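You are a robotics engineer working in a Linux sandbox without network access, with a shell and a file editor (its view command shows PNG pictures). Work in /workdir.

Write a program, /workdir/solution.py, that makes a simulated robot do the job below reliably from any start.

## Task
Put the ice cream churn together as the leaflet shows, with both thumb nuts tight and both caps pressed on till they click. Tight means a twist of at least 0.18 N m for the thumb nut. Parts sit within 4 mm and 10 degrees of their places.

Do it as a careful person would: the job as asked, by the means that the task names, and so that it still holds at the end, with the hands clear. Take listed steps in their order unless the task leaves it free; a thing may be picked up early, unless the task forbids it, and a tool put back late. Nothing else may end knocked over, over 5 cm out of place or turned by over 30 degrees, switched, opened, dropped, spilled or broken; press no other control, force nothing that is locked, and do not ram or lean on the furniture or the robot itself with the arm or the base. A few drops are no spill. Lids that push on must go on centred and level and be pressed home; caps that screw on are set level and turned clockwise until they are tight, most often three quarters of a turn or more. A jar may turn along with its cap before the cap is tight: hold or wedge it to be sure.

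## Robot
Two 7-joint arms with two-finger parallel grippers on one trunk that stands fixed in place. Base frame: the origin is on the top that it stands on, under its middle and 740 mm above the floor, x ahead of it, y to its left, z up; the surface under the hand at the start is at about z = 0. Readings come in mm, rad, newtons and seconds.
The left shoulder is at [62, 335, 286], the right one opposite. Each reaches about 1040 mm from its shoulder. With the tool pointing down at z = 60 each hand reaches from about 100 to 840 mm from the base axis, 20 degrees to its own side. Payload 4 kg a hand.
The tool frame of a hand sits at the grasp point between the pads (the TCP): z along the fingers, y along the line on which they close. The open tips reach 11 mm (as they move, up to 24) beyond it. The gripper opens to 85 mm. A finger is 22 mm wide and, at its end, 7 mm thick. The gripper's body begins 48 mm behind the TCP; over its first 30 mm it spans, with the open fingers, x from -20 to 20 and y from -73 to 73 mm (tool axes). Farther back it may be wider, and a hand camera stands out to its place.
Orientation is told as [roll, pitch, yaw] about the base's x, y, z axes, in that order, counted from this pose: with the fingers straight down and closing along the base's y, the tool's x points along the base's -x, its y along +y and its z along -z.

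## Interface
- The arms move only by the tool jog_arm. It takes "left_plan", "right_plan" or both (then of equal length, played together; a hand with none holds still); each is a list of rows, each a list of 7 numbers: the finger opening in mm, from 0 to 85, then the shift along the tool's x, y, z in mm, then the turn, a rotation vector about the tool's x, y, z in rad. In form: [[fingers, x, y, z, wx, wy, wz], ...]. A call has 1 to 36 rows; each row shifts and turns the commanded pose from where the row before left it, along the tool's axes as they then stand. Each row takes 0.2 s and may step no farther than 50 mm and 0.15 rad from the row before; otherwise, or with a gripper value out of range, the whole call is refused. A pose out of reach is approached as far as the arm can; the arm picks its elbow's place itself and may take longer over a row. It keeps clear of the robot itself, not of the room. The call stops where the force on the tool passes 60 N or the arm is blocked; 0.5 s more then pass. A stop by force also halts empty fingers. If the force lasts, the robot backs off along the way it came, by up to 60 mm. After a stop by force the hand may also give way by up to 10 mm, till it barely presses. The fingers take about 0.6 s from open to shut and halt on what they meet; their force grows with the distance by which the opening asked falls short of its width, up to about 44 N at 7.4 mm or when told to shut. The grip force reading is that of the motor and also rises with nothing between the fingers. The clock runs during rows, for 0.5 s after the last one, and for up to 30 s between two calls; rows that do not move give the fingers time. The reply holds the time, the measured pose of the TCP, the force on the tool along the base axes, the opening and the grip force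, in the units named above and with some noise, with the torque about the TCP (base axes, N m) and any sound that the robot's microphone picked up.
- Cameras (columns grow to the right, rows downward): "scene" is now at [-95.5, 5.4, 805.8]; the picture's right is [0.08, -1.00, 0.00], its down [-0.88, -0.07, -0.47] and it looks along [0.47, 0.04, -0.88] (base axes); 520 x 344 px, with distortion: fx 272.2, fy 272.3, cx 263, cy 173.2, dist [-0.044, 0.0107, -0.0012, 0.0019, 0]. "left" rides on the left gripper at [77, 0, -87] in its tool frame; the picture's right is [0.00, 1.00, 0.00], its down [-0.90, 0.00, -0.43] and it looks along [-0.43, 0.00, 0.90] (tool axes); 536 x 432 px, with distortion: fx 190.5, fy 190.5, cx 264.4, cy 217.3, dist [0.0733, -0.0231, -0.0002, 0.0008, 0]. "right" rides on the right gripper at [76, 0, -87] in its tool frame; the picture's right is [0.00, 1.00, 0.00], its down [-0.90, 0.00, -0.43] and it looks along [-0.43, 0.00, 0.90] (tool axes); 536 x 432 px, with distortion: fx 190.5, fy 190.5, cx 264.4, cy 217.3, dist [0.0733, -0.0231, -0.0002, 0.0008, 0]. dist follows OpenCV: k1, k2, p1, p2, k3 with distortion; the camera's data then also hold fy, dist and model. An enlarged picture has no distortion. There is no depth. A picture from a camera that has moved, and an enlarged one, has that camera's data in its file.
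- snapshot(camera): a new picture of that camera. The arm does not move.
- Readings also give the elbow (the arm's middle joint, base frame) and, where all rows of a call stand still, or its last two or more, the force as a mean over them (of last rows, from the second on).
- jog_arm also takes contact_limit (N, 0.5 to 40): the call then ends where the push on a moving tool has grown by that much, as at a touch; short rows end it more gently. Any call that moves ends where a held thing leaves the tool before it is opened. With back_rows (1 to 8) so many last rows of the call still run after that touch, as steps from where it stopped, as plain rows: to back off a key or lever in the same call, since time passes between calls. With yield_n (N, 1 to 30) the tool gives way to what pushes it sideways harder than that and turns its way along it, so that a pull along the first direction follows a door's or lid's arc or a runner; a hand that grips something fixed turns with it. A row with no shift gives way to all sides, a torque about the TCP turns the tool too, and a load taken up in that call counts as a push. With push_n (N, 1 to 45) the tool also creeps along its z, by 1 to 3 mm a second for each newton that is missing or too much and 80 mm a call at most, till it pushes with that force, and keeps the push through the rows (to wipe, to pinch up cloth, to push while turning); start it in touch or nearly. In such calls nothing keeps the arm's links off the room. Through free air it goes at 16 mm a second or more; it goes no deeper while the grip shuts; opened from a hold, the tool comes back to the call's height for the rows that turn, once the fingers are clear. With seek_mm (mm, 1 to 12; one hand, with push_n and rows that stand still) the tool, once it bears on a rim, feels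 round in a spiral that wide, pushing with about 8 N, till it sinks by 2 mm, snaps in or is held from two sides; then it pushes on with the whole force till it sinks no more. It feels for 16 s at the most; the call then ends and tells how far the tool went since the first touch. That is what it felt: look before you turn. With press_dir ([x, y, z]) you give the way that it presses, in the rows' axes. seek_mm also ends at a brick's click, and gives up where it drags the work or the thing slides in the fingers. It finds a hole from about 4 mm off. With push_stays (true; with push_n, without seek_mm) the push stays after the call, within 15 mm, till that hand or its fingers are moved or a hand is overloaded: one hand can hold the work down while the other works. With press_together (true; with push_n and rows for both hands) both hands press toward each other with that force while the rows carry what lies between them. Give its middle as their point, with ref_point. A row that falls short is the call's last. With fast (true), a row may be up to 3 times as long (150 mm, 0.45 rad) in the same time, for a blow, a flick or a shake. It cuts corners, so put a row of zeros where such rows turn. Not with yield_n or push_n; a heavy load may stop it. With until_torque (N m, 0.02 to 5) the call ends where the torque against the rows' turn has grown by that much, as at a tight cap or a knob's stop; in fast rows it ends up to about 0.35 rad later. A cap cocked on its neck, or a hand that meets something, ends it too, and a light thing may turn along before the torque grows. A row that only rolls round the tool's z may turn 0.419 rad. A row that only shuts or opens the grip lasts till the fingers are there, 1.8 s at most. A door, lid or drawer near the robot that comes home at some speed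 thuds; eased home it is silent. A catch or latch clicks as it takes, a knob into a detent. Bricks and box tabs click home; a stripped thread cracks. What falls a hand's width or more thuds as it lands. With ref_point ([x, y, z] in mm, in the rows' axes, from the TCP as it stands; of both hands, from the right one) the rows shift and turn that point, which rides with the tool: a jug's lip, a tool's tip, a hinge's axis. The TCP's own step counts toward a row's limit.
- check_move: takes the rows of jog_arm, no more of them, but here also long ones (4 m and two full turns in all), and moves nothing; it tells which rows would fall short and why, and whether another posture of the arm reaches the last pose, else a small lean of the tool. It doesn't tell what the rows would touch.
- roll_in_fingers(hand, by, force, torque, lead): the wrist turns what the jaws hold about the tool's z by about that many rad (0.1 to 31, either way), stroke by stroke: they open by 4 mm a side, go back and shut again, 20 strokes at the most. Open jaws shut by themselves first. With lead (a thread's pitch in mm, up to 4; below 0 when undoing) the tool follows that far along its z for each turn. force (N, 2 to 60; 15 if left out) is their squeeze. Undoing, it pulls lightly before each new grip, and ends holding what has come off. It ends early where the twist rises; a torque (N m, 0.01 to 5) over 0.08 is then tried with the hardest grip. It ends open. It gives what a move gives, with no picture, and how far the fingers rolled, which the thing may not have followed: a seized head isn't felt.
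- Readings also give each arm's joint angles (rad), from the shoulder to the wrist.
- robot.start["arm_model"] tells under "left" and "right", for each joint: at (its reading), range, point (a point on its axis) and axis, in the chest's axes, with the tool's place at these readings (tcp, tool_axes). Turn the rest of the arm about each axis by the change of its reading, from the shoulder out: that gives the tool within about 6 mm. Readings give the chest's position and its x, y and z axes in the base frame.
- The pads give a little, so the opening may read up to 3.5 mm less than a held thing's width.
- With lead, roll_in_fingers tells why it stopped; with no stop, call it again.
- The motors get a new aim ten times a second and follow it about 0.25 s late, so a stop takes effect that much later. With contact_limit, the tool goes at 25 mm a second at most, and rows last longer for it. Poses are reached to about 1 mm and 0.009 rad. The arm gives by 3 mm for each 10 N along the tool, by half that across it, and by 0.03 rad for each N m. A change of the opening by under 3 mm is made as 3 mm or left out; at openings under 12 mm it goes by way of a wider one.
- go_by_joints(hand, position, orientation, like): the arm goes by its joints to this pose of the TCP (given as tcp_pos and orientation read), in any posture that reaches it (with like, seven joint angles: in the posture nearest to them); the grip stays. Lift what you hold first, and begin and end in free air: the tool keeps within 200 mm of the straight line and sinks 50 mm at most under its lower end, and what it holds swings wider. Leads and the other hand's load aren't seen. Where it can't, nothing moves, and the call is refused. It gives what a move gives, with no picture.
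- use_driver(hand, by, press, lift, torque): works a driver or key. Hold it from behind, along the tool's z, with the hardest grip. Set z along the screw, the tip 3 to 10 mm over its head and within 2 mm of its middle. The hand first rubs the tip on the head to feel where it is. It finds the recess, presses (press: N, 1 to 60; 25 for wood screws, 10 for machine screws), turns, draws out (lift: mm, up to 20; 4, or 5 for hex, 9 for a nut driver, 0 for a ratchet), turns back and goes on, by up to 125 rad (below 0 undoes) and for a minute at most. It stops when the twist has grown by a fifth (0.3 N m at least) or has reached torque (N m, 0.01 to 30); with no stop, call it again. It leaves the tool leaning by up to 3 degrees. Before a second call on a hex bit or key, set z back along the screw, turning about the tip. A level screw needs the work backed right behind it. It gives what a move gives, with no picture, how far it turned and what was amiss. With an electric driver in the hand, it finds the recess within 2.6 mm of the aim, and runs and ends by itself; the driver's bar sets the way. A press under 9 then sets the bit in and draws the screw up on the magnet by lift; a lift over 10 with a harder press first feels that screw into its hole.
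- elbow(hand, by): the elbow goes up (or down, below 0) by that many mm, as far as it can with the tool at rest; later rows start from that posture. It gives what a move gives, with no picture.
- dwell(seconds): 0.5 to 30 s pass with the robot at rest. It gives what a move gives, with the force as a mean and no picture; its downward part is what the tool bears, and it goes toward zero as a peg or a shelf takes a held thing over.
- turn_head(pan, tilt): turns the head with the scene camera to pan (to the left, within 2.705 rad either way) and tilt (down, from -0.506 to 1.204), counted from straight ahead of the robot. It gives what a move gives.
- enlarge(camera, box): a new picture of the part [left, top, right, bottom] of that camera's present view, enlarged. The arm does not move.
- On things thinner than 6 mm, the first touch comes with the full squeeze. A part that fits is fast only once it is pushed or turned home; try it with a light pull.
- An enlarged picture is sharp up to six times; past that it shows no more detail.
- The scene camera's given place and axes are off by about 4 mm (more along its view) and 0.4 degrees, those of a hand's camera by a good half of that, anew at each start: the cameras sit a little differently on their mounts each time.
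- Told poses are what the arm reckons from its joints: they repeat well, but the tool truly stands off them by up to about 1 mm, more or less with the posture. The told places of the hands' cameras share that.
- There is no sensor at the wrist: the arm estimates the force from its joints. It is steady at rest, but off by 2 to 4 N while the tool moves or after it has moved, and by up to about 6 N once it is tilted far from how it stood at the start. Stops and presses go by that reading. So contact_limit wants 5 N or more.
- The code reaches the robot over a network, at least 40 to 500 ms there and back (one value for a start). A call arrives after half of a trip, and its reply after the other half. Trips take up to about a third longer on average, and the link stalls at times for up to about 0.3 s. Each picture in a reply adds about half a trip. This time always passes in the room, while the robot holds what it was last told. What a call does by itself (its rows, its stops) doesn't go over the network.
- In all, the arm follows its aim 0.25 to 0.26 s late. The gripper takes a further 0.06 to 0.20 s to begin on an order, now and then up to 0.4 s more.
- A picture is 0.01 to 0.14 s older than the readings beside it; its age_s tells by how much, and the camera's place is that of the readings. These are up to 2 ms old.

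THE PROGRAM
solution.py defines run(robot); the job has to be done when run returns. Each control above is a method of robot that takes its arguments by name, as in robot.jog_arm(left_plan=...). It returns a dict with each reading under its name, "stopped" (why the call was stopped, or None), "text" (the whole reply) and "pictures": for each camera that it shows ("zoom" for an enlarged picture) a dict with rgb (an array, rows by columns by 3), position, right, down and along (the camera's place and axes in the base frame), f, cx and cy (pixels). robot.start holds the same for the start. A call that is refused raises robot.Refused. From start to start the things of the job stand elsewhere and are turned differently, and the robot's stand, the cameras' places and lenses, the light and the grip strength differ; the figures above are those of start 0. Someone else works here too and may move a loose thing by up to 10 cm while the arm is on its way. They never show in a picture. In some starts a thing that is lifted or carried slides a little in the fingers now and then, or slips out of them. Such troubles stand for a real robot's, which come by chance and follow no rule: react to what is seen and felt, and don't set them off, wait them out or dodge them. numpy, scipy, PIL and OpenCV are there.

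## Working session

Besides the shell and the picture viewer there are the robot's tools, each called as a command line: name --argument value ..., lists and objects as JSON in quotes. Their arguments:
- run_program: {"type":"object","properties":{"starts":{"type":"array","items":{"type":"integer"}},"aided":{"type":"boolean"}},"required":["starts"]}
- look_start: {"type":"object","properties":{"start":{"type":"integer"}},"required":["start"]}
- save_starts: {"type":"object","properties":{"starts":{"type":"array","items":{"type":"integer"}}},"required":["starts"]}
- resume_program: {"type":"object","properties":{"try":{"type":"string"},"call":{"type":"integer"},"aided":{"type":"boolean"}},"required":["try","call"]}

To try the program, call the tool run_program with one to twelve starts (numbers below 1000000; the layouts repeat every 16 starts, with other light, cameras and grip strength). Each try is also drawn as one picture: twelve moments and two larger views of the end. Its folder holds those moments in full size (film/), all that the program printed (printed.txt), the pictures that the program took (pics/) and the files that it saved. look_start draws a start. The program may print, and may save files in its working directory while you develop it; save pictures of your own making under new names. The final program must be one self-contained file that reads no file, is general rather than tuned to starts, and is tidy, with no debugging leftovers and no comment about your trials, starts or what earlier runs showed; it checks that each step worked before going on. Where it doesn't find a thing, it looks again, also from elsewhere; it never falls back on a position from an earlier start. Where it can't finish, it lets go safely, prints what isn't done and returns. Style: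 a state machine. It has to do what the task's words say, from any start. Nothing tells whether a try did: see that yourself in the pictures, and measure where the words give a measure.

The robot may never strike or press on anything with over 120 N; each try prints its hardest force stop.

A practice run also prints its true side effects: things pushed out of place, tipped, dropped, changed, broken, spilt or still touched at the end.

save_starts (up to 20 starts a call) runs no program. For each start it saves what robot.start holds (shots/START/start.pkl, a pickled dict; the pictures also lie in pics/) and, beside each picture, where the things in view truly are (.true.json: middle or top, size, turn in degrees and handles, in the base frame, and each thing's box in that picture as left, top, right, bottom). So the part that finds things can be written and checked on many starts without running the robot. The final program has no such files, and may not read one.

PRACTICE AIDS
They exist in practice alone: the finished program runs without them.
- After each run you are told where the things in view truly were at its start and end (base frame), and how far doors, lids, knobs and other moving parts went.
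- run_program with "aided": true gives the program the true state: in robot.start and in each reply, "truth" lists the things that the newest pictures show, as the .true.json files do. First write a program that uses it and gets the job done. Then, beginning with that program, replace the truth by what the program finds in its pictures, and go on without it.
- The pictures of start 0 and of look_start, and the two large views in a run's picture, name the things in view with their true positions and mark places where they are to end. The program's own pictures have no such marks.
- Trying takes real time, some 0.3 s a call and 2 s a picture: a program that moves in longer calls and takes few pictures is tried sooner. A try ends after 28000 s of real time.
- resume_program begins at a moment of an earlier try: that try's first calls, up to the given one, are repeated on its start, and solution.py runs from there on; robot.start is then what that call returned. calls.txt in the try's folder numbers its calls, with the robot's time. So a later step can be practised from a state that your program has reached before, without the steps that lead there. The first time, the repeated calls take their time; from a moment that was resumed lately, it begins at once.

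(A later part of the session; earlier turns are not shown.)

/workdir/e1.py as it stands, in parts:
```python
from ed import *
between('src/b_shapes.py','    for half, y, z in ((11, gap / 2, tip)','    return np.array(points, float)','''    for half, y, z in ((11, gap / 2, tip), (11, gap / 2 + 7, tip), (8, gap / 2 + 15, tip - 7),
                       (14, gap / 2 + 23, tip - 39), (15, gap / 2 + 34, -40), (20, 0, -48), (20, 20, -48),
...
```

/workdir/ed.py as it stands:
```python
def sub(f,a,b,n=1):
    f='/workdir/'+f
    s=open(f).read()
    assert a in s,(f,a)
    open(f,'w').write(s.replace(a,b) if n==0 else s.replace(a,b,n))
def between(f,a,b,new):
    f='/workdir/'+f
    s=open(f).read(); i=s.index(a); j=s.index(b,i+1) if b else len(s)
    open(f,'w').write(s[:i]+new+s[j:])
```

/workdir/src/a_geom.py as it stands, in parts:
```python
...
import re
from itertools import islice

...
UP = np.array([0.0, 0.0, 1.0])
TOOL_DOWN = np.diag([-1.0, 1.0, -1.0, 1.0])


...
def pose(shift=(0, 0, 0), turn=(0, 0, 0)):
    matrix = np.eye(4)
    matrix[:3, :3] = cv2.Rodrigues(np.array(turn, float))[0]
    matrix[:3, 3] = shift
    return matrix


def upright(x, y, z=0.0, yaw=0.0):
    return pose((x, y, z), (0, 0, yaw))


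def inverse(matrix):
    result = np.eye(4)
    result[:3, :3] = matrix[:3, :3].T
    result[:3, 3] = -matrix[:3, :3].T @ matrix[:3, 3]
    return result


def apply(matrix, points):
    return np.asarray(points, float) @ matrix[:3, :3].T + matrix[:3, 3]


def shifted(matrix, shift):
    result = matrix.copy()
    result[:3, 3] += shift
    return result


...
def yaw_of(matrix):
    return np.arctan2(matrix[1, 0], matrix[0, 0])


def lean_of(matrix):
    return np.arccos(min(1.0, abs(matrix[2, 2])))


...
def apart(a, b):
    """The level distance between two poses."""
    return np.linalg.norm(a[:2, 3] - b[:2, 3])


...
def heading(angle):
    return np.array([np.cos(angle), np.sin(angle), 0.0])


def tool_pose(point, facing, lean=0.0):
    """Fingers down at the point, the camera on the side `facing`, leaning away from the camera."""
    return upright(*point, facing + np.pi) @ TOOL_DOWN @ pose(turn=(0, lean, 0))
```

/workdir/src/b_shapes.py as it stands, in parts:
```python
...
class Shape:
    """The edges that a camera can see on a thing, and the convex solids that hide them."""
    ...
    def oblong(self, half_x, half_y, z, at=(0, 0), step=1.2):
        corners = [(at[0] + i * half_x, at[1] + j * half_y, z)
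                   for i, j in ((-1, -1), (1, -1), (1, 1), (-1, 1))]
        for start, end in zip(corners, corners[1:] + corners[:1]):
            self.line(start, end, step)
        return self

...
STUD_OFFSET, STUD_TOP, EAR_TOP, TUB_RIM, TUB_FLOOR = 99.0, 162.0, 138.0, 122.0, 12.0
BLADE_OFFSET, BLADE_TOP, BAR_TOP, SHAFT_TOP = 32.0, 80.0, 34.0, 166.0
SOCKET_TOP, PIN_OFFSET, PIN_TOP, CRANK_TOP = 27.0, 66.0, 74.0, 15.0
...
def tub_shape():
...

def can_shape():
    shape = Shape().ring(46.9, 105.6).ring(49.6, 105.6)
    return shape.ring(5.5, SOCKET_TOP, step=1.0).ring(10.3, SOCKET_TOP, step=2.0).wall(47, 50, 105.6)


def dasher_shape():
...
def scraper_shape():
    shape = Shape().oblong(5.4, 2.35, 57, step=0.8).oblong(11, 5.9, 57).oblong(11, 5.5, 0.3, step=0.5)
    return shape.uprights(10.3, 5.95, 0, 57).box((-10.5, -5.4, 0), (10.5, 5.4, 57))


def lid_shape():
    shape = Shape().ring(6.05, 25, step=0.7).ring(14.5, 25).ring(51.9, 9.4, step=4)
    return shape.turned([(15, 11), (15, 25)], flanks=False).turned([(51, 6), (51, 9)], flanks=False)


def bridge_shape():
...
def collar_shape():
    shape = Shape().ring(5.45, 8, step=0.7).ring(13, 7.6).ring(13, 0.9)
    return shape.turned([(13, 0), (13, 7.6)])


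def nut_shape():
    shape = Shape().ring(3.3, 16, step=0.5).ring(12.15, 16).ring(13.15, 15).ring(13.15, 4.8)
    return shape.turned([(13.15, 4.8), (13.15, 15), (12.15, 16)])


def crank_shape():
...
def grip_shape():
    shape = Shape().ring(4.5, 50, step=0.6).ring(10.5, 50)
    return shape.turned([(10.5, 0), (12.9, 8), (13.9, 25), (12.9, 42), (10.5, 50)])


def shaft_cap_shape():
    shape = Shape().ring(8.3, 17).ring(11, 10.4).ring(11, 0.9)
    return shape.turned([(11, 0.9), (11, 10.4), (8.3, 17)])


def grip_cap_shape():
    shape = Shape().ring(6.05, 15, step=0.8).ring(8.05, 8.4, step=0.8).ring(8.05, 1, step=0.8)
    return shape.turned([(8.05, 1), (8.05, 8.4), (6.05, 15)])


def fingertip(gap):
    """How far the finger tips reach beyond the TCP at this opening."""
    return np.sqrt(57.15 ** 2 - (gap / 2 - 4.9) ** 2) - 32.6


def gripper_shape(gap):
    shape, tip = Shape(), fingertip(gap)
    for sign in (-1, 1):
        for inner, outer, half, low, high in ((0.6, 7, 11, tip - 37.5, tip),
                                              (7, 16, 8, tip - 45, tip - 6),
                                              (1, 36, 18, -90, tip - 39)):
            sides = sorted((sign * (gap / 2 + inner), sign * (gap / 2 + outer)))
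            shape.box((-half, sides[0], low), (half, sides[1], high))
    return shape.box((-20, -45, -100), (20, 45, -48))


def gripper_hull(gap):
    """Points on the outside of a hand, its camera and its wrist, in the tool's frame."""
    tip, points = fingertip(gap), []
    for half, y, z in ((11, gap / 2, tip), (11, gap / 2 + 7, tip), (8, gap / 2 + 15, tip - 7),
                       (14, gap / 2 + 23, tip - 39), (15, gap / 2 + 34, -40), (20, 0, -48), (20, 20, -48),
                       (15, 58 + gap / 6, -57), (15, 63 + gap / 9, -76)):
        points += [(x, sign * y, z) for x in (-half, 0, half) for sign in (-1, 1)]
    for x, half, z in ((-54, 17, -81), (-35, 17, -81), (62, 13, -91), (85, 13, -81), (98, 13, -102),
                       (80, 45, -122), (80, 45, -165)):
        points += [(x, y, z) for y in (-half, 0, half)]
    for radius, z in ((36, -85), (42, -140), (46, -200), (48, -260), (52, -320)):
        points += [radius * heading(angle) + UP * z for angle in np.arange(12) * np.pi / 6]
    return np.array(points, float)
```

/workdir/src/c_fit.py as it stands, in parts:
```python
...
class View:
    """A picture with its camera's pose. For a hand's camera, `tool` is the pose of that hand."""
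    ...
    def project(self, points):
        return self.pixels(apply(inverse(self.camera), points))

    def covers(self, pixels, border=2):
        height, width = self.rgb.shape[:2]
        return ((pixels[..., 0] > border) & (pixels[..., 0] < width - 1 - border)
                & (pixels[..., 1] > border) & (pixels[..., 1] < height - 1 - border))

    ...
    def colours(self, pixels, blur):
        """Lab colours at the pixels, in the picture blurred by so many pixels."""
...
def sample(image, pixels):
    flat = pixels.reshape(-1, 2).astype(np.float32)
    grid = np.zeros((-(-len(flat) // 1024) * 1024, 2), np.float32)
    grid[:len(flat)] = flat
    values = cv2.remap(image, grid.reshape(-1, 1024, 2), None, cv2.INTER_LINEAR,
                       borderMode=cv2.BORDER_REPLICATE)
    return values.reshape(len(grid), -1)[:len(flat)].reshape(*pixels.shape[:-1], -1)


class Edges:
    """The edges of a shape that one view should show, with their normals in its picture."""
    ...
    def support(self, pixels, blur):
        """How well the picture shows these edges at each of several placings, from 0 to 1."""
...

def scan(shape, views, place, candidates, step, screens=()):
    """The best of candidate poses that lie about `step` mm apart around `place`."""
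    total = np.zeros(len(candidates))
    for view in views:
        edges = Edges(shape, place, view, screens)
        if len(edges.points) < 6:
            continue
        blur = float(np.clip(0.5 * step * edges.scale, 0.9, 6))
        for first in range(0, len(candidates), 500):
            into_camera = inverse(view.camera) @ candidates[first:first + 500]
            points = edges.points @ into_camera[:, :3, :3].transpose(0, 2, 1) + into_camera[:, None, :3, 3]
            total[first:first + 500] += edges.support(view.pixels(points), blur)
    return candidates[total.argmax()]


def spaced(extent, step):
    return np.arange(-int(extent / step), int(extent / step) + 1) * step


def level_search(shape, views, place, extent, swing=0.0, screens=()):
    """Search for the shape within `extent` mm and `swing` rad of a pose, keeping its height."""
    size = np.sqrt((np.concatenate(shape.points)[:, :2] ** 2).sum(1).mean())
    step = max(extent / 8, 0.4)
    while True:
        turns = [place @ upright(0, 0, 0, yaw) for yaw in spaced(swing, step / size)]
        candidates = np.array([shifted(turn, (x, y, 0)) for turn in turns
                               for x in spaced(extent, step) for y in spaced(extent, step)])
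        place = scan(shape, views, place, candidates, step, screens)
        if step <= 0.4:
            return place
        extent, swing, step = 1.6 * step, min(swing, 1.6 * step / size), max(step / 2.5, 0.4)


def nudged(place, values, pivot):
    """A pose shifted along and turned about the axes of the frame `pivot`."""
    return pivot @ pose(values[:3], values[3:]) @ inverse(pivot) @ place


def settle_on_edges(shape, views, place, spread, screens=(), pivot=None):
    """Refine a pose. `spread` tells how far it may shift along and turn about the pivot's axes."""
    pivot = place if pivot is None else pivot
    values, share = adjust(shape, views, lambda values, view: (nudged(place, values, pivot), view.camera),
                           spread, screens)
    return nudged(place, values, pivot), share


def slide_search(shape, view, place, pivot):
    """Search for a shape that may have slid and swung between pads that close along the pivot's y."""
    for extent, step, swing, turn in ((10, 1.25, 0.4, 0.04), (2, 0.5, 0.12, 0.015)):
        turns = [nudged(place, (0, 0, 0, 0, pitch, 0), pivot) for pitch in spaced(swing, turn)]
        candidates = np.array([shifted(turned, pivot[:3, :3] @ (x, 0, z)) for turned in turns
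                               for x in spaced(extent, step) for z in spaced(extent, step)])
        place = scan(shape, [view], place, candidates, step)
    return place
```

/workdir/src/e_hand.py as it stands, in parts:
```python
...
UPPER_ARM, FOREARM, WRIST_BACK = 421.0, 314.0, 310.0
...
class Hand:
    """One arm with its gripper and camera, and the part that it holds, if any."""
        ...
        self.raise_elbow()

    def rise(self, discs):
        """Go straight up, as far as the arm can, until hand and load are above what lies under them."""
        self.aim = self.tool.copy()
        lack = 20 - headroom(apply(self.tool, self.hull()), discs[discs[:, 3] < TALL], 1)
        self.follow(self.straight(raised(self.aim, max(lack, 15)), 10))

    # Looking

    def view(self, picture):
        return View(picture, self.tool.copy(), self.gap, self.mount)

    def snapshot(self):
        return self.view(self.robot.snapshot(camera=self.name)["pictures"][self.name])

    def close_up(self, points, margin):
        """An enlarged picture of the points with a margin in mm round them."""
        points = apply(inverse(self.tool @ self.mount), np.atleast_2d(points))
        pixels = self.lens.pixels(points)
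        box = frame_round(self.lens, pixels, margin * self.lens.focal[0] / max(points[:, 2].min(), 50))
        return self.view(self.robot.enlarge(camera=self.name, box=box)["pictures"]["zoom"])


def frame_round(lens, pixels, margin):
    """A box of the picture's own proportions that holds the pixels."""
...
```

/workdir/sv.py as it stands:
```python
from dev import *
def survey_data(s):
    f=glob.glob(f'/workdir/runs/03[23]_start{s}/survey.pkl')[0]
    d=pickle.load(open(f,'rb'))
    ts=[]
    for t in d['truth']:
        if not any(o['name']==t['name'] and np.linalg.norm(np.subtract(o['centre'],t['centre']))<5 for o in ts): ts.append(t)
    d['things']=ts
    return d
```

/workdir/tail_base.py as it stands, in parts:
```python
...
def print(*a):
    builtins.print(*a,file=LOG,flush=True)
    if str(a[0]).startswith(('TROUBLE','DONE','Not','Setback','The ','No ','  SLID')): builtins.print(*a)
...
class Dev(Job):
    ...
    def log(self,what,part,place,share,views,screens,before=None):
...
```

View /workdir/m.png

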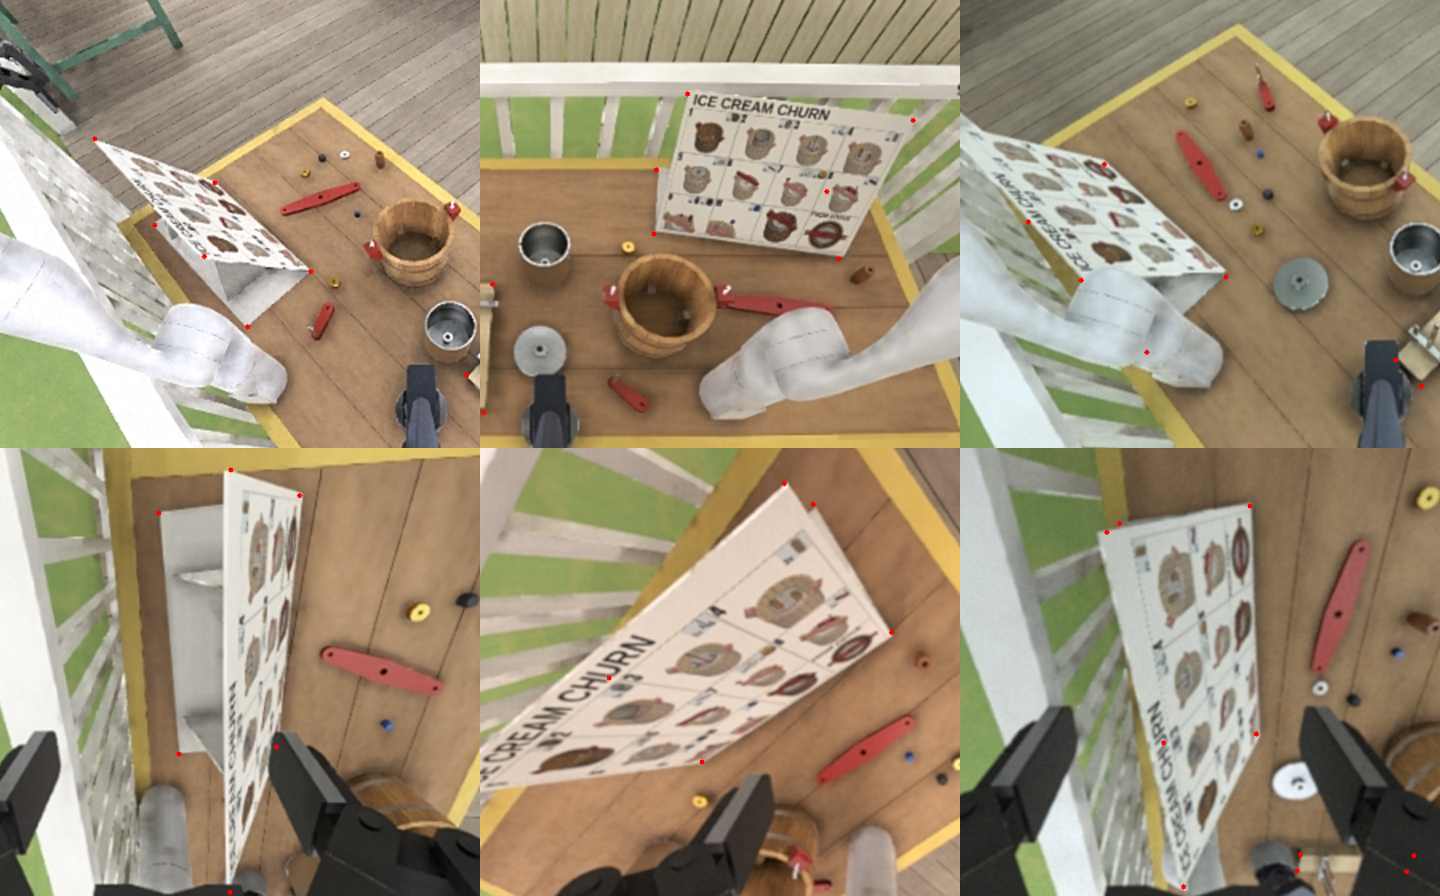

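```bash
cd /workdir && cat > src/d_parts.py <<'E'
# ---------------------------------------------------------------------------------- parts

ROUND = np.pi / 12
TALL, LEAFLET_TOP, RACK_TOP, RACK_HOLE, RACK_PEGS = 2000.0, 265.0, 22.0, -80.0, (25.0, 85.0)
LEAST_LEAN, MOST_LEAN = -0.88, 1.06

# Colours against the table's: the logs of brightness, red / green and blue / green, and how much
# the brightness counts.
RED, BLUE, BRASS = (-0.25, 0.65, 0.18, 0.15), (-0.2, -0.53, 0.69, 0.15), (-0.1, 0.0, -0.42, 0.08)
STEEL, WHITE, BLACK = (0.2, -0.23, 0.26, 0.04), (0.48, -0.2, 0.23, 0.15), (-0.6, -0.22, 0.26, 0.2)
WALNUT, BEECH = (-0.43, 0.19, -0.18, 0.2), (0.33, -0.1, 0.04, 0.2)


class Hold:
    """A way to pinch a part: the tool's pose in the part's frame, how wide the part is there and
    how far it reaches up between the fingers."""

    def __init__(self, tool, width, depth):
        self.tool, self.width, self.depth = tool, width, depth
        self.opening = max(width + 12.0, 22.0)


class Rest:
    """One way in which a part lies still.

    `lie` is the part's pose in a level frame under it, its foot. It looks the same when the foot
    turns by `period`. Fingers that close along the foot's y take it `width` apart at `pinches`.
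    """

    def __init__(self, lie, period, width=0, pinches=(), tips_into=None):
        self.lie, self.period, self.width, self.pinches, self.tips_into = lie, period, width, pinches, tips_into

    def turns(self, foot):
        """The part's poses on this foot that cannot be told apart."""
        return [turned @ self.lie for turned in turns_of(foot, self.period)]


def on_side(height, middle, width, pinches, spin=0.0, period=2 * np.pi):
    """The rest of a part that is spun about its axis and then laid down with its top toward +x."""
    lie = pose(UP * height, (0, np.pi / 2, 0)) @ upright(0, 0, 0, spin) @ pose(np.negative(middle))
    return [Rest(lie, period, width, pinches)]


def on_side_or_head(radius, height, pinch):
    side, = on_side(radius, UP * height / 2, 2 * radius, [UP * pinch])
    return [side, Rest(pose(UP * height, (0, np.pi, 0)), ROUND, 2 * radius, [UP * pinch], side)]


class Kind:
    """What is known beforehand about one sort of thing.

    `discs` (x, y, radius, top) cover its bulk. It looks the same after a turn by `period`.
    While it stands, the fingers take it `width` apart, with their tips `tips` above its underside
    and `depth` below the top of what they pinch. `spots` are the ways to take it so: (x, y, the
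    side that the hand's camera is on). `toppled` are its other rests.
    """

    def __init__(self, name, shape, colour, discs, period, width=0, tips=0, depth=0, spots=((0, 0, 0),),
                 toppled=()):
        self.name, self.shape, self.colour, self.period = name, shape, colour, period
        self.discs = np.array(discs, float)
        self.width, self.tips, self.depth, self.spots = width, tips, depth, spots
        self.standing = Rest(np.eye(4), period)
        self.rests = [self.standing, *toppled]
        self.height = self.discs[:, 3].max()
        rims = np.array([(x, y, top) + radius * heading(angle) for x, y, radius, top in self.discs
                         for angle in np.arange(12) * np.pi / 6])
        self.corners = np.concatenate([rims, rims * (1, 1, 0), self.discs[:, :3] * (1, 1, 0)])

    def holds(self, lean):
        """The holds on the standing part with the tool at this lean."""
        sideways = 7 * np.clip(lean / 0.3, -1, 1)
        height = self.tips + 11 * abs(np.sin(lean))
        holds = [Hold(tool_pose((x, y, height) + sideways * heading(facing), facing, lean)
                      @ pose((0, 0, -fingertip(self.width))), self.width, self.depth) for x, y, facing in self.spots]
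        taller = self.discs[self.discs[:, 3] > self.tips + self.depth + 2]
        return [hold for hold in holds if clearance(apply(hold.tool, gripper_hull(hold.opening)), taller) > 3]

    def moving_holds(self, source, target):
        """The holds with which the part can be picked up from one rest and put down in another."""
        if source is self.standing:
            return [hold for lean in LEANS for hold in self.holds(lean)]
        leans = (0, 0.35, -0.35) if source is target else np.arange(-5, 7) * np.pi / 18
        tools = [inverse(source.lie) @ tool_pose(apply(source.lie, pinch), facing, lean)
                 for pinch in source.pinches for facing in (0, np.pi) for lean in leans]
        return [deepest_hold(tool, source, target) for tool in tools
                if LEAST_LEAN < facing_and_lean(target.lie @ tool)[1] < MOST_LEAN]


def deepest_hold(tool, source, target):
    """The hold whose pads best cover the tool's point while their corners stay above the table."""
    def merit(tip):
        corners = apply(tool, [tip + (11, 0, 0), tip - (11, 0, 0)])
        drop = max(0.0, 0.5 - apply(target.lie, corners)[:, 2].min())
        if apply(source.lie, corners)[:, 2].min() < 0.5 or drop > 5:
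            return -np.inf
        return min(tip[2], 11 - abs(tip[0])) + 0.1 * tip[2] - 0.4 * drop

    tip = max((np.array([x, 0, z]) for x in np.arange(-9, 9.1, 1) for z in np.arange(-3, 13, 0.5)), key=merit)
    return Hold(tool @ pose(tip - UP * fingertip(source.width)), source.width, tip[2] + 20)


def leaflet_point(x, z):
    return x, z / 1.8 - 96, z


LEANS = (0.0, 0.2, -0.2, 0.4, -0.4, 0.6, -0.6)
LEAFLET = Kind("leaflet", None, WHITE, [(x, y, 8.5, min(LEAFLET_TOP, 1.8 * (y + 106)))
                                        for x in np.linspace(-204, 204, 35) for y in np.linspace(-90, 90, 16)],
               2 * np.pi)
RACK = Kind("rack", rack_shape(), BEECH, [(x, y, 12, RACK_TOP) for x in np.linspace(-121, 121, 17)
                                          for y in (-20, 0, 20)] + [(x, 0, 5, 68) for x in RACK_PEGS], np.pi)
TUB = Kind("tub", tub_shape(), RED, [(0, 0, 89, TUB_RIM)] + [
    disc for x in (-100, 100) for disc in ((x, 0, 19, EAR_TOP), (x, 0, 5, STUD_TOP))], np.pi)
CAN = Kind("cream can", can_shape(), STEEL, [(0, 0, 50, 106)], ROUND, 4, 82, 24, [(0, -48, 0), (0, 48, 0)],
           on_side(50, (0, 0, 53), 4, [(0, -48, 96), (0, 48, 96)]))
DASHER = Kind("dasher", dasher_shape(), STEEL, [(0, 0, 5, SHAFT_TOP)] + [
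    disc for x in (-1, 1) for disc in ((x * 32, 0, 6, 80), (x * 37, 0, 9, 34), (x * 18, 0, 9, 34))],
    np.pi, 5, 140, 26, toppled=on_side(5.6, (0, 0, 70), 10, [(0, 0, 126)], np.pi / 2))
SCRAPER = Kind("scraper", scraper_shape(), BEECH, [(-5, 0, 8, 57), (5, 0, 8, 57)], np.pi, 12, 42, 15, [(-2, 0, 0)],
               on_side(6, (0, 0, 28.5), 22, [(0, 0, 38)], np.pi / 2, np.pi)
               + on_side(11, (0, 0, 28.5), 12, [(0, 0, 38)], 0, np.pi))
LID = Kind("lid", lid_shape(), STEEL, [(0, 0, 52, 10), (0, 0, 15, 25)], ROUND, 30, 12.5, 12.5)
BRIDGE = Kind("bridge", bridge_shape(), RED, [(x, 0, 21.5 - 0.08 * abs(x), 10) for x in np.linspace(-99, 99, 13)],
              np.pi, 42, 0.3, 9.7)
COLLAR = Kind("collar", collar_shape(), WHITE, [(0, 0, 13, 8)], ROUND, 26, 0.2, 7.8,
              toppled=on_side(13, (0, 0, 4), 26, [(0, 0, 6)], 0, np.pi))
NUT = Kind("thumb nut", nut_shape(), BRASS, [(0, 0, 13, 16)], ROUND, 26, 3, 13, toppled=on_side_or_head(13, 16, 11))
CRANK = Kind("crank arm", crank_shape(), RED, [(x, 0, 13 - x / 22, CRANK_TOP) for x in (0, 17, 33, 50, 66)]
             + [(PIN_OFFSET, 0, 4, PIN_TOP)], 2 * np.pi, 25, 1.5, 13.5,
             [(x, 0, facing) for x in (4, 19, 34) for facing in (0, np.pi)],
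             on_side(11.5, (33, 0, 15), 8, [(PIN_OFFSET, 0, 46)], 1.525)
             + on_side(11.5, (33, 0, 15), 8, [(PIN_OFFSET, 0, 46)], -1.525))
SHAFT_CAP = Kind("shaft cap", shaft_cap_shape(), BLACK, [(0, 0, 11, 18)], ROUND, 22, 0.5, 17.5,
                 toppled=on_side_or_head(11, 17.5, 7.5))
GRIP = Kind("crank grip", grip_shape(), WALNUT, [(0, 0, 14, 50)], ROUND, 28, 14, 36,
            toppled=on_side(14, (0, 0, 25), 28, [(0, 0, 25)], 0, np.pi))
GRIP_CAP = Kind("grip cap", grip_cap_shape(), BLUE, [(0, 0, 8, 16)], ROUND, 16, 0.4, 15.6,
                toppled=on_side_or_head(8, 15.5, 6))


class Part:
    """One thing on the table, where it was last seen and how it lay."""

    def __init__(self, kind, place, rest=None):
        self.kind, self.place, self.rest = kind, place, rest or kind.standing
        self.fitted, self.misses = False, []

    @property
    def foot(self):
        return self.place @ inverse(self.rest.lie)

    def corners(self):
        return apply(self.place, self.kind.corners)

    def discs(self):
        discs = self.kind.discs
        if self.rest is self.kind.standing:
            tops = apply(self.place, discs[:, [0, 1, 3]])
            return np.c_[tops[:, :2], discs[:, 2], tops[:, 2]]
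        middles = np.array([(*apply(self.place, (x, y, z)), radius) for x, y, radius, top in discs
                            for z in np.linspace(0, top, int(top / radius) + 2)])
        return np.c_[middles[:, [0, 1, 3]], middles[:, 2] + middles[:, 3] * np.sin(lean_of(self.place))]


def turns_of(place, period):
    return [place @ upright(0, 0, 0, yaw) for yaw in np.arange(0, 2 * np.pi - 1e-6, period)]


def between_pads(in_hand, hold):
    """A part's pose in the tool's frame, once the closing fingers have centred and squared it."""
    centred = inverse(hold.tool)
    centred[[0, 2], 3] = in_hand[[0, 2], 3]
    return centred


def near(discs, points, within):
    """Those discs that may lie within so many mm of the points."""
    low, high = points[:, :2].min(0), points[:, :2].max(0)
    return discs[np.linalg.norm(discs[:, :2] - np.clip(discs[:, :2], low, high), axis=1) < discs[:, 2] + within]


def level_gaps(points, discs):
    return np.hypot(points[:, :1] - discs[:, 0], points[:, 1:2] - discs[:, 1]) - discs[:, 2]


def clearance(points, discs):
    """How far the points stay beside or above the discs, up to 60 mm."""
    discs = near(discs, points, 60)
    return np.maximum(level_gaps(points, discs), points[:, 2:] - discs[:, 3]).min(initial=60)


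def headroom(points, discs, beside):
    """How far the points stay above the table and above those discs that they come near."""
    discs = near(discs, points, beside)
    close = level_gaps(points, discs) < np.where(discs[:, 3] < TALL, beside, 0)
    return (points[:, 2] - np.where(close, discs[:, 3], 0.0).max(1, initial=0)).min()


E
python3 - <<'E'
from ed import *
sub('src/a_geom.py','''def tool_pose(point, facing, lean=0.0):
    """Fingers down at the point, the camera on the side `facing`, leaning away from the camera."""
    return upright(*point, facing + np.pi) @ TOOL_DOWN @ pose(turn=(0, lean, 0))
''','''def tool_pose(point, facing, lean=0.0):
    """Fingers down at the point, the camera on the side `facing`, leaning away from the camera."""
    return upright(*point, facing + np.pi) @ TOOL_DOWN @ pose(turn=(0, lean, 0))


def facing_and_lean(tool):
    facing = np.arctan2(-tool[0, 1], tool[1, 1]) + np.pi
    return facing, np.arctan2(tool[:3, 2] @ heading(facing), -tool[2, 2])


def backed_off(tool, distance):
    return tool @ pose(-distance * UP)
''')
sub('src/b_shapes.py','''def can_shape():''','''def rack_shape():
    return Shape().oblong(130, 30, 22)


def can_shape():''')
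between('src/c_fit.py','def scan(shape','def nudged(','''def scan(shape, views, place, candidates, step, screens=()):
    """How well the views show the shape at each of many poses that lie `step` mm apart around `place`."""
    total = np.zeros(len(candidates))
    for view in views:
        edges = Edges(shape, place, view, screens)
        if len(edges.points) < 6:
            continue
        blur = float(np.clip(0.5 * step * edges.scale, 0.9, 6))
        for first in range(0, len(candidates), 500):
            into_camera = inverse(view.camera) @ candidates[first:first + 500]
            points = edges.points @ into_camera[:, :3, :3].transpose(0, 2, 1) + into_camera[:, None, :3, 3]
            total[first:first + 500] += edges.support(view.pixels(points), blur) - 0.25 * len(edges.points)
    return total


def spaced(extent, step):
    return np.arange(-int(extent / step), int(extent / step) + 1) * step


def spread_out(places, extent, step):
    """Each of the poses, shifted over a level square."""
    shifts = np.zeros((len(spaced(extent, step)) ** 2, 4, 4))
    shifts[:, :2, 3] = np.stack(np.meshgrid(spaced(extent, step), spaced(extent, step)), -1).reshape(-1, 2)
    return (np.asarray(places)[:, None] + shifts).reshape(-1, 4, 4)


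def peaks(places, scores, count, distance):
    """The indices of the best poses that lie at least so far apart."""
    scores, picked = scores.copy(), []
    while len(picked) < count and scores.max(initial=-np.inf) > -np.inf:
        picked.append(scores.argmax())
        scores[np.linalg.norm(places[:, :2, 3] - places[picked[-1], :2, 3], axis=1) < distance] = -np.inf
    return picked


def level_search(shape, views, foot, lie, extent, swing=0.0, screens=(), count=3, cells=8):
    """The likeliest feet of a shape within `extent` mm and `swing` rad of one, keeping its height."""
    size = np.sqrt((apply(lie, np.concatenate(shape.points))[:, :2] ** 2).sum(1).mean())
    step = max(extent / cells, 0.4)
    feet = spread_out([foot @ upright(0, 0, 0, yaw) for yaw in spaced(swing, step / size)], extent, step)
    feet = feet[peaks(feet, scan(shape, views, foot @ lie, feet @ lie, step, screens), count, 2 * step)]
    if step <= 0.4:
        return list(feet)
    return [level_search(shape, views, foot, lie, 1.6 * step, min(swing, 1.6 * step / size), screens, 1, 4)[0]
            for foot in feet]


''')
between('src/c_fit.py','def slide_search(',None,'''def slide_search(shape, view, place, pivot, swing, screens):
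    """Search for a shape that may have slid and swung between pads that close along the pivot's y."""
    for extent, step, swing, turn in ((10, 1.25, swing, 0.04), (2, 0.5, 0.12, 0.015)):
        turns = [nudged(place, (0, 0, 0, 0, pitch, 0), pivot) for pitch in spaced(swing, turn)]
        candidates = np.array([shifted(turned, pivot[:3, :3] @ (x, 0, z)) for turned in turns
                               for x in spaced(extent, step) for z in spaced(extent, step)])
        place = candidates[scan(shape, [view], place, candidates, step, screens).argmax()]
    return place


''')
E
cat > src/f_find.py <<'E'
# ---------------------------------------------------------------------------------- finding things

def tints(rgb):
    """The logs of brightness, red / green and blue / green."""
    logs = np.log(rgb.astype(np.float32) + 8)
    return np.stack([logs.mean(-1), logs[..., 0] - logs[..., 1], logs[..., 2] - logs[..., 1]], -1)


def wood_tint(view, points):
    """The tint of the table's wood, from points of which most lie on it."""
    pixels = view.project(points)
    found = tints(sample(view.rgb, pixels[view.covers(pixels)]))
    return np.median(found[found[:, 1] >= np.median(found[:, 1])], axis=0) if len(found) else np.zeros(3)


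def level_grid(half_x, half_y, step):
    x, y = np.meshgrid(spaced(half_x, step), spaced(half_y, step))
    return np.c_[x.ravel(), y.ravel(), np.zeros(x.size)]


class Table:
    """The outline of the table's top, from pictures taken above the robot's stand."""

    def __init__(self, views):
        points, step = level_grid(1300, 1300, 8), 8
        wooden = np.zeros(len(points), bool)
        for view in views:
            pixels = view.project(points)
            tint = tints(sample(cv2.blur(view.rgb, (3, 3)), pixels)) - wood_tint(view, level_grid(250, 250, 10))
            wooden |= view.covers(pixels) & (tint[:, 1] > -0.16) & (tint[:, 2] < 0.06)
        side = int(np.sqrt(len(points)))
        solid = cv2.morphologyEx(wooden.reshape(side, side).astype(np.uint8), cv2.MORPH_OPEN, np.ones((3, 3)))
        _, labels, sizes, _ = cv2.connectedComponentsWithStats(solid)
        points = points[labels.ravel() == 1 + sizes[1:, cv2.CC_STAT_AREA].argmax()]
        points = points + np.random.default_rng(0).uniform(-step / 2, step / 2, points.shape) * (1, 1, 0)
        bins = spaced(1900, step)

        def profiles(yaw):
            return [np.histogram(points @ heading(yaw + turn), bins)[0] for turn in (0, np.pi / 2)]

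        yaw = max(np.arange(0, np.pi / 2, 0.01),
                  key=lambda yaw: sum(((counts[2:] - counts[:-2]) ** 2).sum() for counts in profiles(yaw)))
        ends = np.array([bins[np.flatnonzero(counts > 0.3 * counts.max())[[0, -1]] + (0, 1)]
                         for counts in profiles(yaw)])
        self.frame, self.half = upright(0, 0, 0, yaw) @ pose((*ends.mean(1), 0)), np.ptp(ends, axis=1) / 2

    def grid(self, step, margin=0.0):
        """Points all over the top that lie at least `margin` mm from its edge."""
        return apply(self.frame, level_grid(*(self.half - margin), step))

    def inside(self, points):
        """How far from the edge the points lie over the top."""
        return (self.half - np.abs(apply(inverse(self.frame), points)[..., :2])).min(-1)


def pattern(kind, rest):
    """Points in the foot's frame at which a thing shows its colour, and points round it that do not."""
    if kind is LEAFLET:
        paper = [leaflet_point(x, z) for x in (-200, -102, 0, 102, 200) for z in (6, 45, 80, 120, 160, 200, 235)]
        drawings = [leaflet_point(x, z) for x in (-152, -51, 51, 152) for z in (38, 112, 186)]
        table = [(x, -114, 0) for x in np.linspace(-200, 200, 12)]
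        beside = [leaflet_point(x, z) for x in (-226, 226) for z in (0, 30, 60, 90)]
        return np.array(paper), np.array(drawings + table + beside)
    if kind is TUB:
        ears = np.array([(x, 0, 135) for x in (-100, 100)])
        return tuple(np.array([ear + size * heading(k * np.pi / 3) for ear in ears for k in range(6)])
                     for size in (8, 32))
    discs = kind.discs[kind.discs[:, 2] > 4]
    inside = apply(rest.lie, [(x, y, top * share) + 0.65 * radius * heading(np.pi * (k / 2 + share))
                              for x, y, radius, top in discs for share in (0.45, 0.7, 0.95) for k in range(4)])
    corners = apply(rest.lie, kind.corners)
    low = corners[corners[:, 2] <= inside[:, 2].max() + 10]
    margin = 5 + 0.25 * inside[:, 2].max()
    ring = cv2.convexHull(np.float32([point + margin * heading(k * np.pi / 4)[:2] for point in low[:, :2]
                                      for k in range(8)]))[:, 0]
    ring = np.r_[ring, ring[:1]]
    length = np.r_[0, np.linalg.norm(np.diff(ring, axis=0), axis=1).cumsum()]
    along = np.linspace(0, length[-1], 20, endpoint=False)
    outside = np.c_[np.interp(along, length, ring[:, 0]), np.interp(along, length, ring[:, 1]),
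                    np.full(20, inside[:, 2].mean())]
    return inside[np.linspace(0, len(inside) - 1, 24).astype(int)], outside


class Sight:
    """A whole picture of the table, in which things are told by their colours.

    `zoom(points, margin)` takes an enlarged picture with the same camera.
    """

    def __init__(self, view, zoom, table, robot_bodies):
        self.view, self.zoom, self.table = view, zoom, table
        self.wood = wood_tint(view, table.grid(15, 40))
        self.tints = tints(cv2.GaussianBlur(view.rgb, (0, 0), 0.6)) - self.wood
        self.robot_mask = self.mask(robot_bodies)

    def mask(self, bodies):
        """A picture that is 0 where one of the convex bodies shows, and 1 elsewhere."""
        mask = np.ones(self.view.rgb.shape[:2], np.float32)
        for points in bodies:
            points = apply(inverse(self.view.camera), points)
            pixels = self.view.pixels(points[points[:, 2] > 20]).clip(-3000, 3000)
            if len(pixels) > 2:
                cv2.fillConvexPoly(mask, cv2.convexHull(pixels.round().astype(np.int32)), 0)
        return mask

    def likeness(self, colour):
        """How far each pixel has gone from the table's colour to this one, from 0 to 1."""
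        weights = np.float32([colour[3], 1, 1])
        tint, aim = self.tints * weights, np.float32(colour[:3]) * weights
        share = tint @ aim / (aim @ aim)
        aside = np.linalg.norm(tint - share[..., None] * aim, axis=-1)
        return share.clip(0, 1) * np.exp(-0.5 * (aside / (0.04 + 0.2 * np.linalg.norm(aim))) ** 2)

    def read(self, image, points):
        pixels = self.view.project(points)
        return sample(image, pixels)[..., 0] * self.view.covers(pixels)

    def scores(self, images, points, feet):
        """How well a pattern stands out on each of the feet, from -1 to 1."""
        means = [np.concatenate([self.read(image, marks @ some[:, :3, :3].transpose(0, 2, 1) + some[:, None, :3, 3])
                                 .mean(1) for some in np.array_split(feet, len(feet) // 5000 + 1)])
                 for image, marks in zip(images, points)]
        return means[0] - 0.8 * means[1]

    def likely_feet(self, kind, rest, known, count, height=0.0):
        """(score, foot) of the places that look most like the thing and not like a known one."""
        alike, points = self.likeness(kind.colour), pattern(kind, rest)
        images = alike * self.robot_mask * self.mask(part.corners() for part in known), alike
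        size = np.linalg.norm(points[0][:, :2], axis=1).max()
        step = float(np.clip(size / 8, 3, 6))
        grid, feet = self.table.grid(step, -20) + UP * height, []
        for yaw in np.arange(0, rest.period - 1e-6, max(2 * step / size, ROUND / 3)):
            probes = apply(upright(0, 0, 0, yaw), points[0][::6])
            kept = grid[self.read(images[0], grid[:, None] + probes).mean(1) > 0.25]
            feet.append(np.tile(upright(0, 0, 0, yaw), (len(kept), 1, 1)))
            feet[-1][:, :3, 3] = kept
        feet = np.concatenate(feet)
        scores = self.scores(images, points, feet) if len(feet) else np.zeros(0)
        return [(scores[k], feet[k]) for k in peaks(feet, scores, count, max(size, 20)) if scores[k] > 0.15]


def find_leaflet(sights, table):
    """The leaflet's pose: where the pattern of its paper and drawings shows best."""
    points = pattern(LEAFLET, LEAFLET.standing)
    likenesses = [(sight, sight.likeness(LEAFLET.colour)) for sight in sights]

    def best(feet, blur):
        scores = sum(sight.scores([cv2.GaussianBlur(alike * mask + (1 - mask) * 0.5, (0, 0), blur)] * 2, points, feet)
                     for sight, alike in likenesses for mask in [sight.robot_mask])
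        return [(scores[k], feet[k]) for k in peaks(feet, scores, 4, 40)]

    feet = np.array([upright(*point, yaw) for point in table.grid(20, 70) for yaw in np.arange(0, 6.28, 0.1)])
    refined = [best(spread_out([foot @ upright(0, 0, 0, yaw) for yaw in spaced(0.12, 0.02)], 28, 4), 0.8)[0]
               for _, foot in best(feet, 2.5)]
    return max(refined, key=lambda found: found[0])


def fit_part(kind, rest, views, foot, extent, swing, screens=(), sway=1e-4):
    """The part that best explains the edges near a foot, and the share of its edges that show."""
    swing = 0 if rest.period == ROUND else swing
    spread = (1, 1, 0.1, sway, sway, 0.03 if swing else 1e-4)
    place, share = max((settle_on_edges(kind.shape, views, found @ rest.lie, spread, screens, found)
                        for found in level_search(kind.shape, views, foot, rest.lie, extent, swing, screens)),
                       key=lambda fit: fit[1])
    return Part(kind, place, rest), share


E
python3 - <<'E'
from ed import *
sub('src/c_fit.py','''    grid = np.zeros((-(-len(flat) // 1024) * 1024, 2), np.float32)''','''    grid = np.zeros(((len(flat) // 1024 + 1) * 1024, 2), np.float32)''')
sub('src/c_fit.py','''    return values.reshape(len(grid), -1)[:len(flat)].reshape(*pixels.shape[:-1], -1)''','''    values = values.reshape(len(grid), -1)[:len(flat)]
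    return values.reshape(*pixels.shape[:-1], values.shape[1])''')
sub('src/e_hand.py','''    # Looking
''','''    # Looking

    def bodies(self):
        """Convex sets of points that cover the arm and its hand."""
        joints = [self.shoulder - (0, 0, 160), self.shoulder, self.elbow, apply(self.tool, (0, 0, -WRIST_BACK)),
                  apply(self.tool, (0, 0, -130))]
        bodies = [np.r_[start + 55 * BALL, end + 55 * BALL] for start, end in zip(joints, joints[1:])]
        return bodies + [apply(self.tool, corners) for corners in gripper_blocks(self.gap)]
''')
between('src/b_shapes.py','def gripper_shape(gap):','def gripper_hull','''def gripper_blocks(gap):
    """The corners of boxes that make up a hand, in the tool's frame."""
    tip = fingertip(gap)
    spans = [((-half, half), (sign * (gap / 2 + inner), sign * (gap / 2 + outer)), (low, high))
             for sign in (-1, 1) for inner, outer, half, low, high in
             ((0.6, 7, 11, tip - 37.5, tip), (7, 16, 8, tip - 45, tip - 6), (1, 36, 18, -90, tip - 39))]
    return [np.array(list(product(*span))) for span in spans + [((-20, 20), (-45, 45), (-100, -48))]]


def gripper_shape(gap):
    shape = Shape()
    for corners in gripper_blocks(gap):
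        shape.box(corners.min(0), corners.max(0))
    return shape


''')
sub('src/a_geom.py','from itertools import islice','from itertools import islice, product')
sub('src/a_geom.py','TOOL_DOWN = np.diag([-1.0, 1.0, -1.0, 1.0])','''TOOL_DOWN = np.diag([-1.0, 1.0, -1.0, 1.0])
BALL = np.array([way / np.linalg.norm(way) for way in np.array(list(product((-1, 0, 1), repeat=3))) if way.any()])''')
E
cat > u3.py <<'E'
from sv import *
import sys,time
class R:
    def __init__(s,d):
        s.start=dict(d['start'],pictures={'left':d['views'][3]['pic'],'right':d['views'][4]['pic']}); s.start.update({k:v for k,v in d['views'][3]['reply'].items() if k!='arm_model'})
def zoomer(v,view):
    tiles=[View(z) for b,z in v['zooms']]
    def zoom(points,margin):
        pts=apply(inverse(view.camera),np.atleast_2d(points)); px=view.pixels(pts)
        box=frame_round(view,px,margin*view.focal[0]/max(pts[:,2].min(),50))
        H,W=view.rgb.shape[:2]; f=view.focal[0]*W/(box[2]-box[0]); f=min(f,tiles[0].focal[0]*1.3)
        n=pts[:,:2]/pts[:,2:]; c=(n.min(0)+n.max(0))/2
        pic={k:v['pic'][k] for k in('position','right','down','along')}; pic.update(f=f,cx=W/2-c[0]*f,cy=H/2-c[1]*f)
        U,V=np.meshgrid(np.arange(W),np.arange(H)); rays=np.stack([(U-pic['cx'])/f,(V-pic['cy'])/f,np.ones((H,W))],-1)
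        rgb=sample(view.rgb,view.pixels(rays))
        for t in tiles:
            p=t.pixels(rays); m=t.covers(p,1)
            if m.any(): rgb[m]=sample(t.rgb,p)[m]
        pic['rgb']=rgb; zoomer.n+=1
        z=View(pic); z.tool,z.gap=view.tool,view.gap
        return z
    return zoom
zoomer.n=0
def sights_of(d):
    hands={}
    for n in('left','right'): hands[n]=Hand(R(d),n,hands)
    views=[View(v['pic']) for v in d['views']]
    for v,n in zip(views[3:],('left','right')): v.tool,v.gap=hands[n].tool,hands[n].gap
    table=Table(views[:3])
    mast=[np.r_[(0,0,0)+60*BALL,(0,0,100)+50*BALL]]+[np.r_[(-10,0,z)+40*BALL,(-10,0,z+120)+40*BALL] for z in range(80,620,120)]
    bodies=mast+[b for h in hands.values() for b in h.bodies()]
    return table,[Sight(w,zoomer(v,w),table,bodies) for v,w in zip(d['views'],views)]
if __name__=='__main__':
  for s in range(32,48):
    d=survey_data(s); t0=time.time(); table,sights=sights_of(d); t1=time.time()
    sc,lf=find_leaflet([sights[k] for k in (0,3,4)],table)
    T={t['name']:t for t in d['things']}.get('leaflet')
    print(s,table.frame[:2,3].round(),round(np.degrees(yaw_of(table.frame)),1),table.half,'leaf %.2f'%sc,lf[:2,3].round(),round(np.degrees(yaw_of(lf))),T and (T['centre'][:2],T['yaw']),round(t1-t0,1),round(time.time()-t1,1))
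    if s==38: cv2.imwrite('m.png',np.hstack([cv2.resize(x.view.rgb[:,:,::-1]*(0.4+0.6*x.robot_mask[...,None]),(500,380)) for x in (sights[0],sights[1],sights[3])]).astype(np.uint8))
E
python3 u3.py
```

```text
32 [291. 137.] 44.1 [608. 352.] leaf 1.36 [353. 504.] 42 ([353.0, 497.0], 42.0) 0.1 2.4
33 [292. 137.] 44.7 [608. 348.] leaf 1.33 [393. 494.] 48 ([390.0, 488.0], 48.0) 0.1 2.0
34 [294. 140.] 44.1 [612. 352.] leaf 1.35 [369. 476.] 39 ([369.0, 471.0], 39.0) 0.1 2.1
35 [286. 143.] 44.7 [600. 348.] leaf 1.05 [412. 504.] 44 ([417.0, 507.0], 43.0) 0.1 2.0
36 [294. 126.] 45.3 [608. 352.] leaf 1.20 [369. 470.] 44 ([376.0, 472.0], 44.0) 0.1 2.1
37 [108. 108.] 90.0 [612. 364.] leaf 0.91 [-96. 424.] 87 None 0.1 2.1
38 [ 56. 156.] 0.0 [360. 612.] leaf 0.71 [-104.  456.] 91 None 0.1 2.1
39 [289. 140.] 44.7 [608. 352.] leaf 1.33 [362. 505.] 36 ([360.0, 500.0], 35.0) 0.1 2.0
40 [ 298. -203.] 89.4 [608. 356.] leaf 1.46 [ 487. -465.] -99 ([487.0, -463.0], -99.0) 0.1 2.1
41 [343. 182.] 44.7 [620. 360.] leaf 1.15 [341. 489.] 40 ([340.0, 488.0], 40.0) 0.1 2.0
42 [221. 146.] 44.7 [612. 356.] leaf 1.35 [340. 501.] 45 ([339.0, 502.0], 45.0) 0.1 2.0
43 [294. 137.] 45.3 [608. 344.] leaf 1.31 [391. 515.] 44 ([394.0, 514.0], 44.0) 0.1 1.8
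44 [301. 213.] 44.7 [612. 356.] leaf 1.25 [299. 528.] 50 ([290.0, 524.0], 50.0) 0.1 2.0
45 [298. 154.] 44.7 [616. 364.] leaf 1.20 [409. 505.] 61 ([403.0, 499.0], 60.0) 0.1 2.1
46 [305. 120.] 45.3 [612. 324.] leaf 1.23 [364. 496.] 44 ([369.0, 497.0], 44.0) 0.1 1.8
47 [300. 213.] 44.1 [612. 352.] leaf 1.34 [295. 518.] 44 ([291.0, 512.0], 43.0) 0.1 2.0
```

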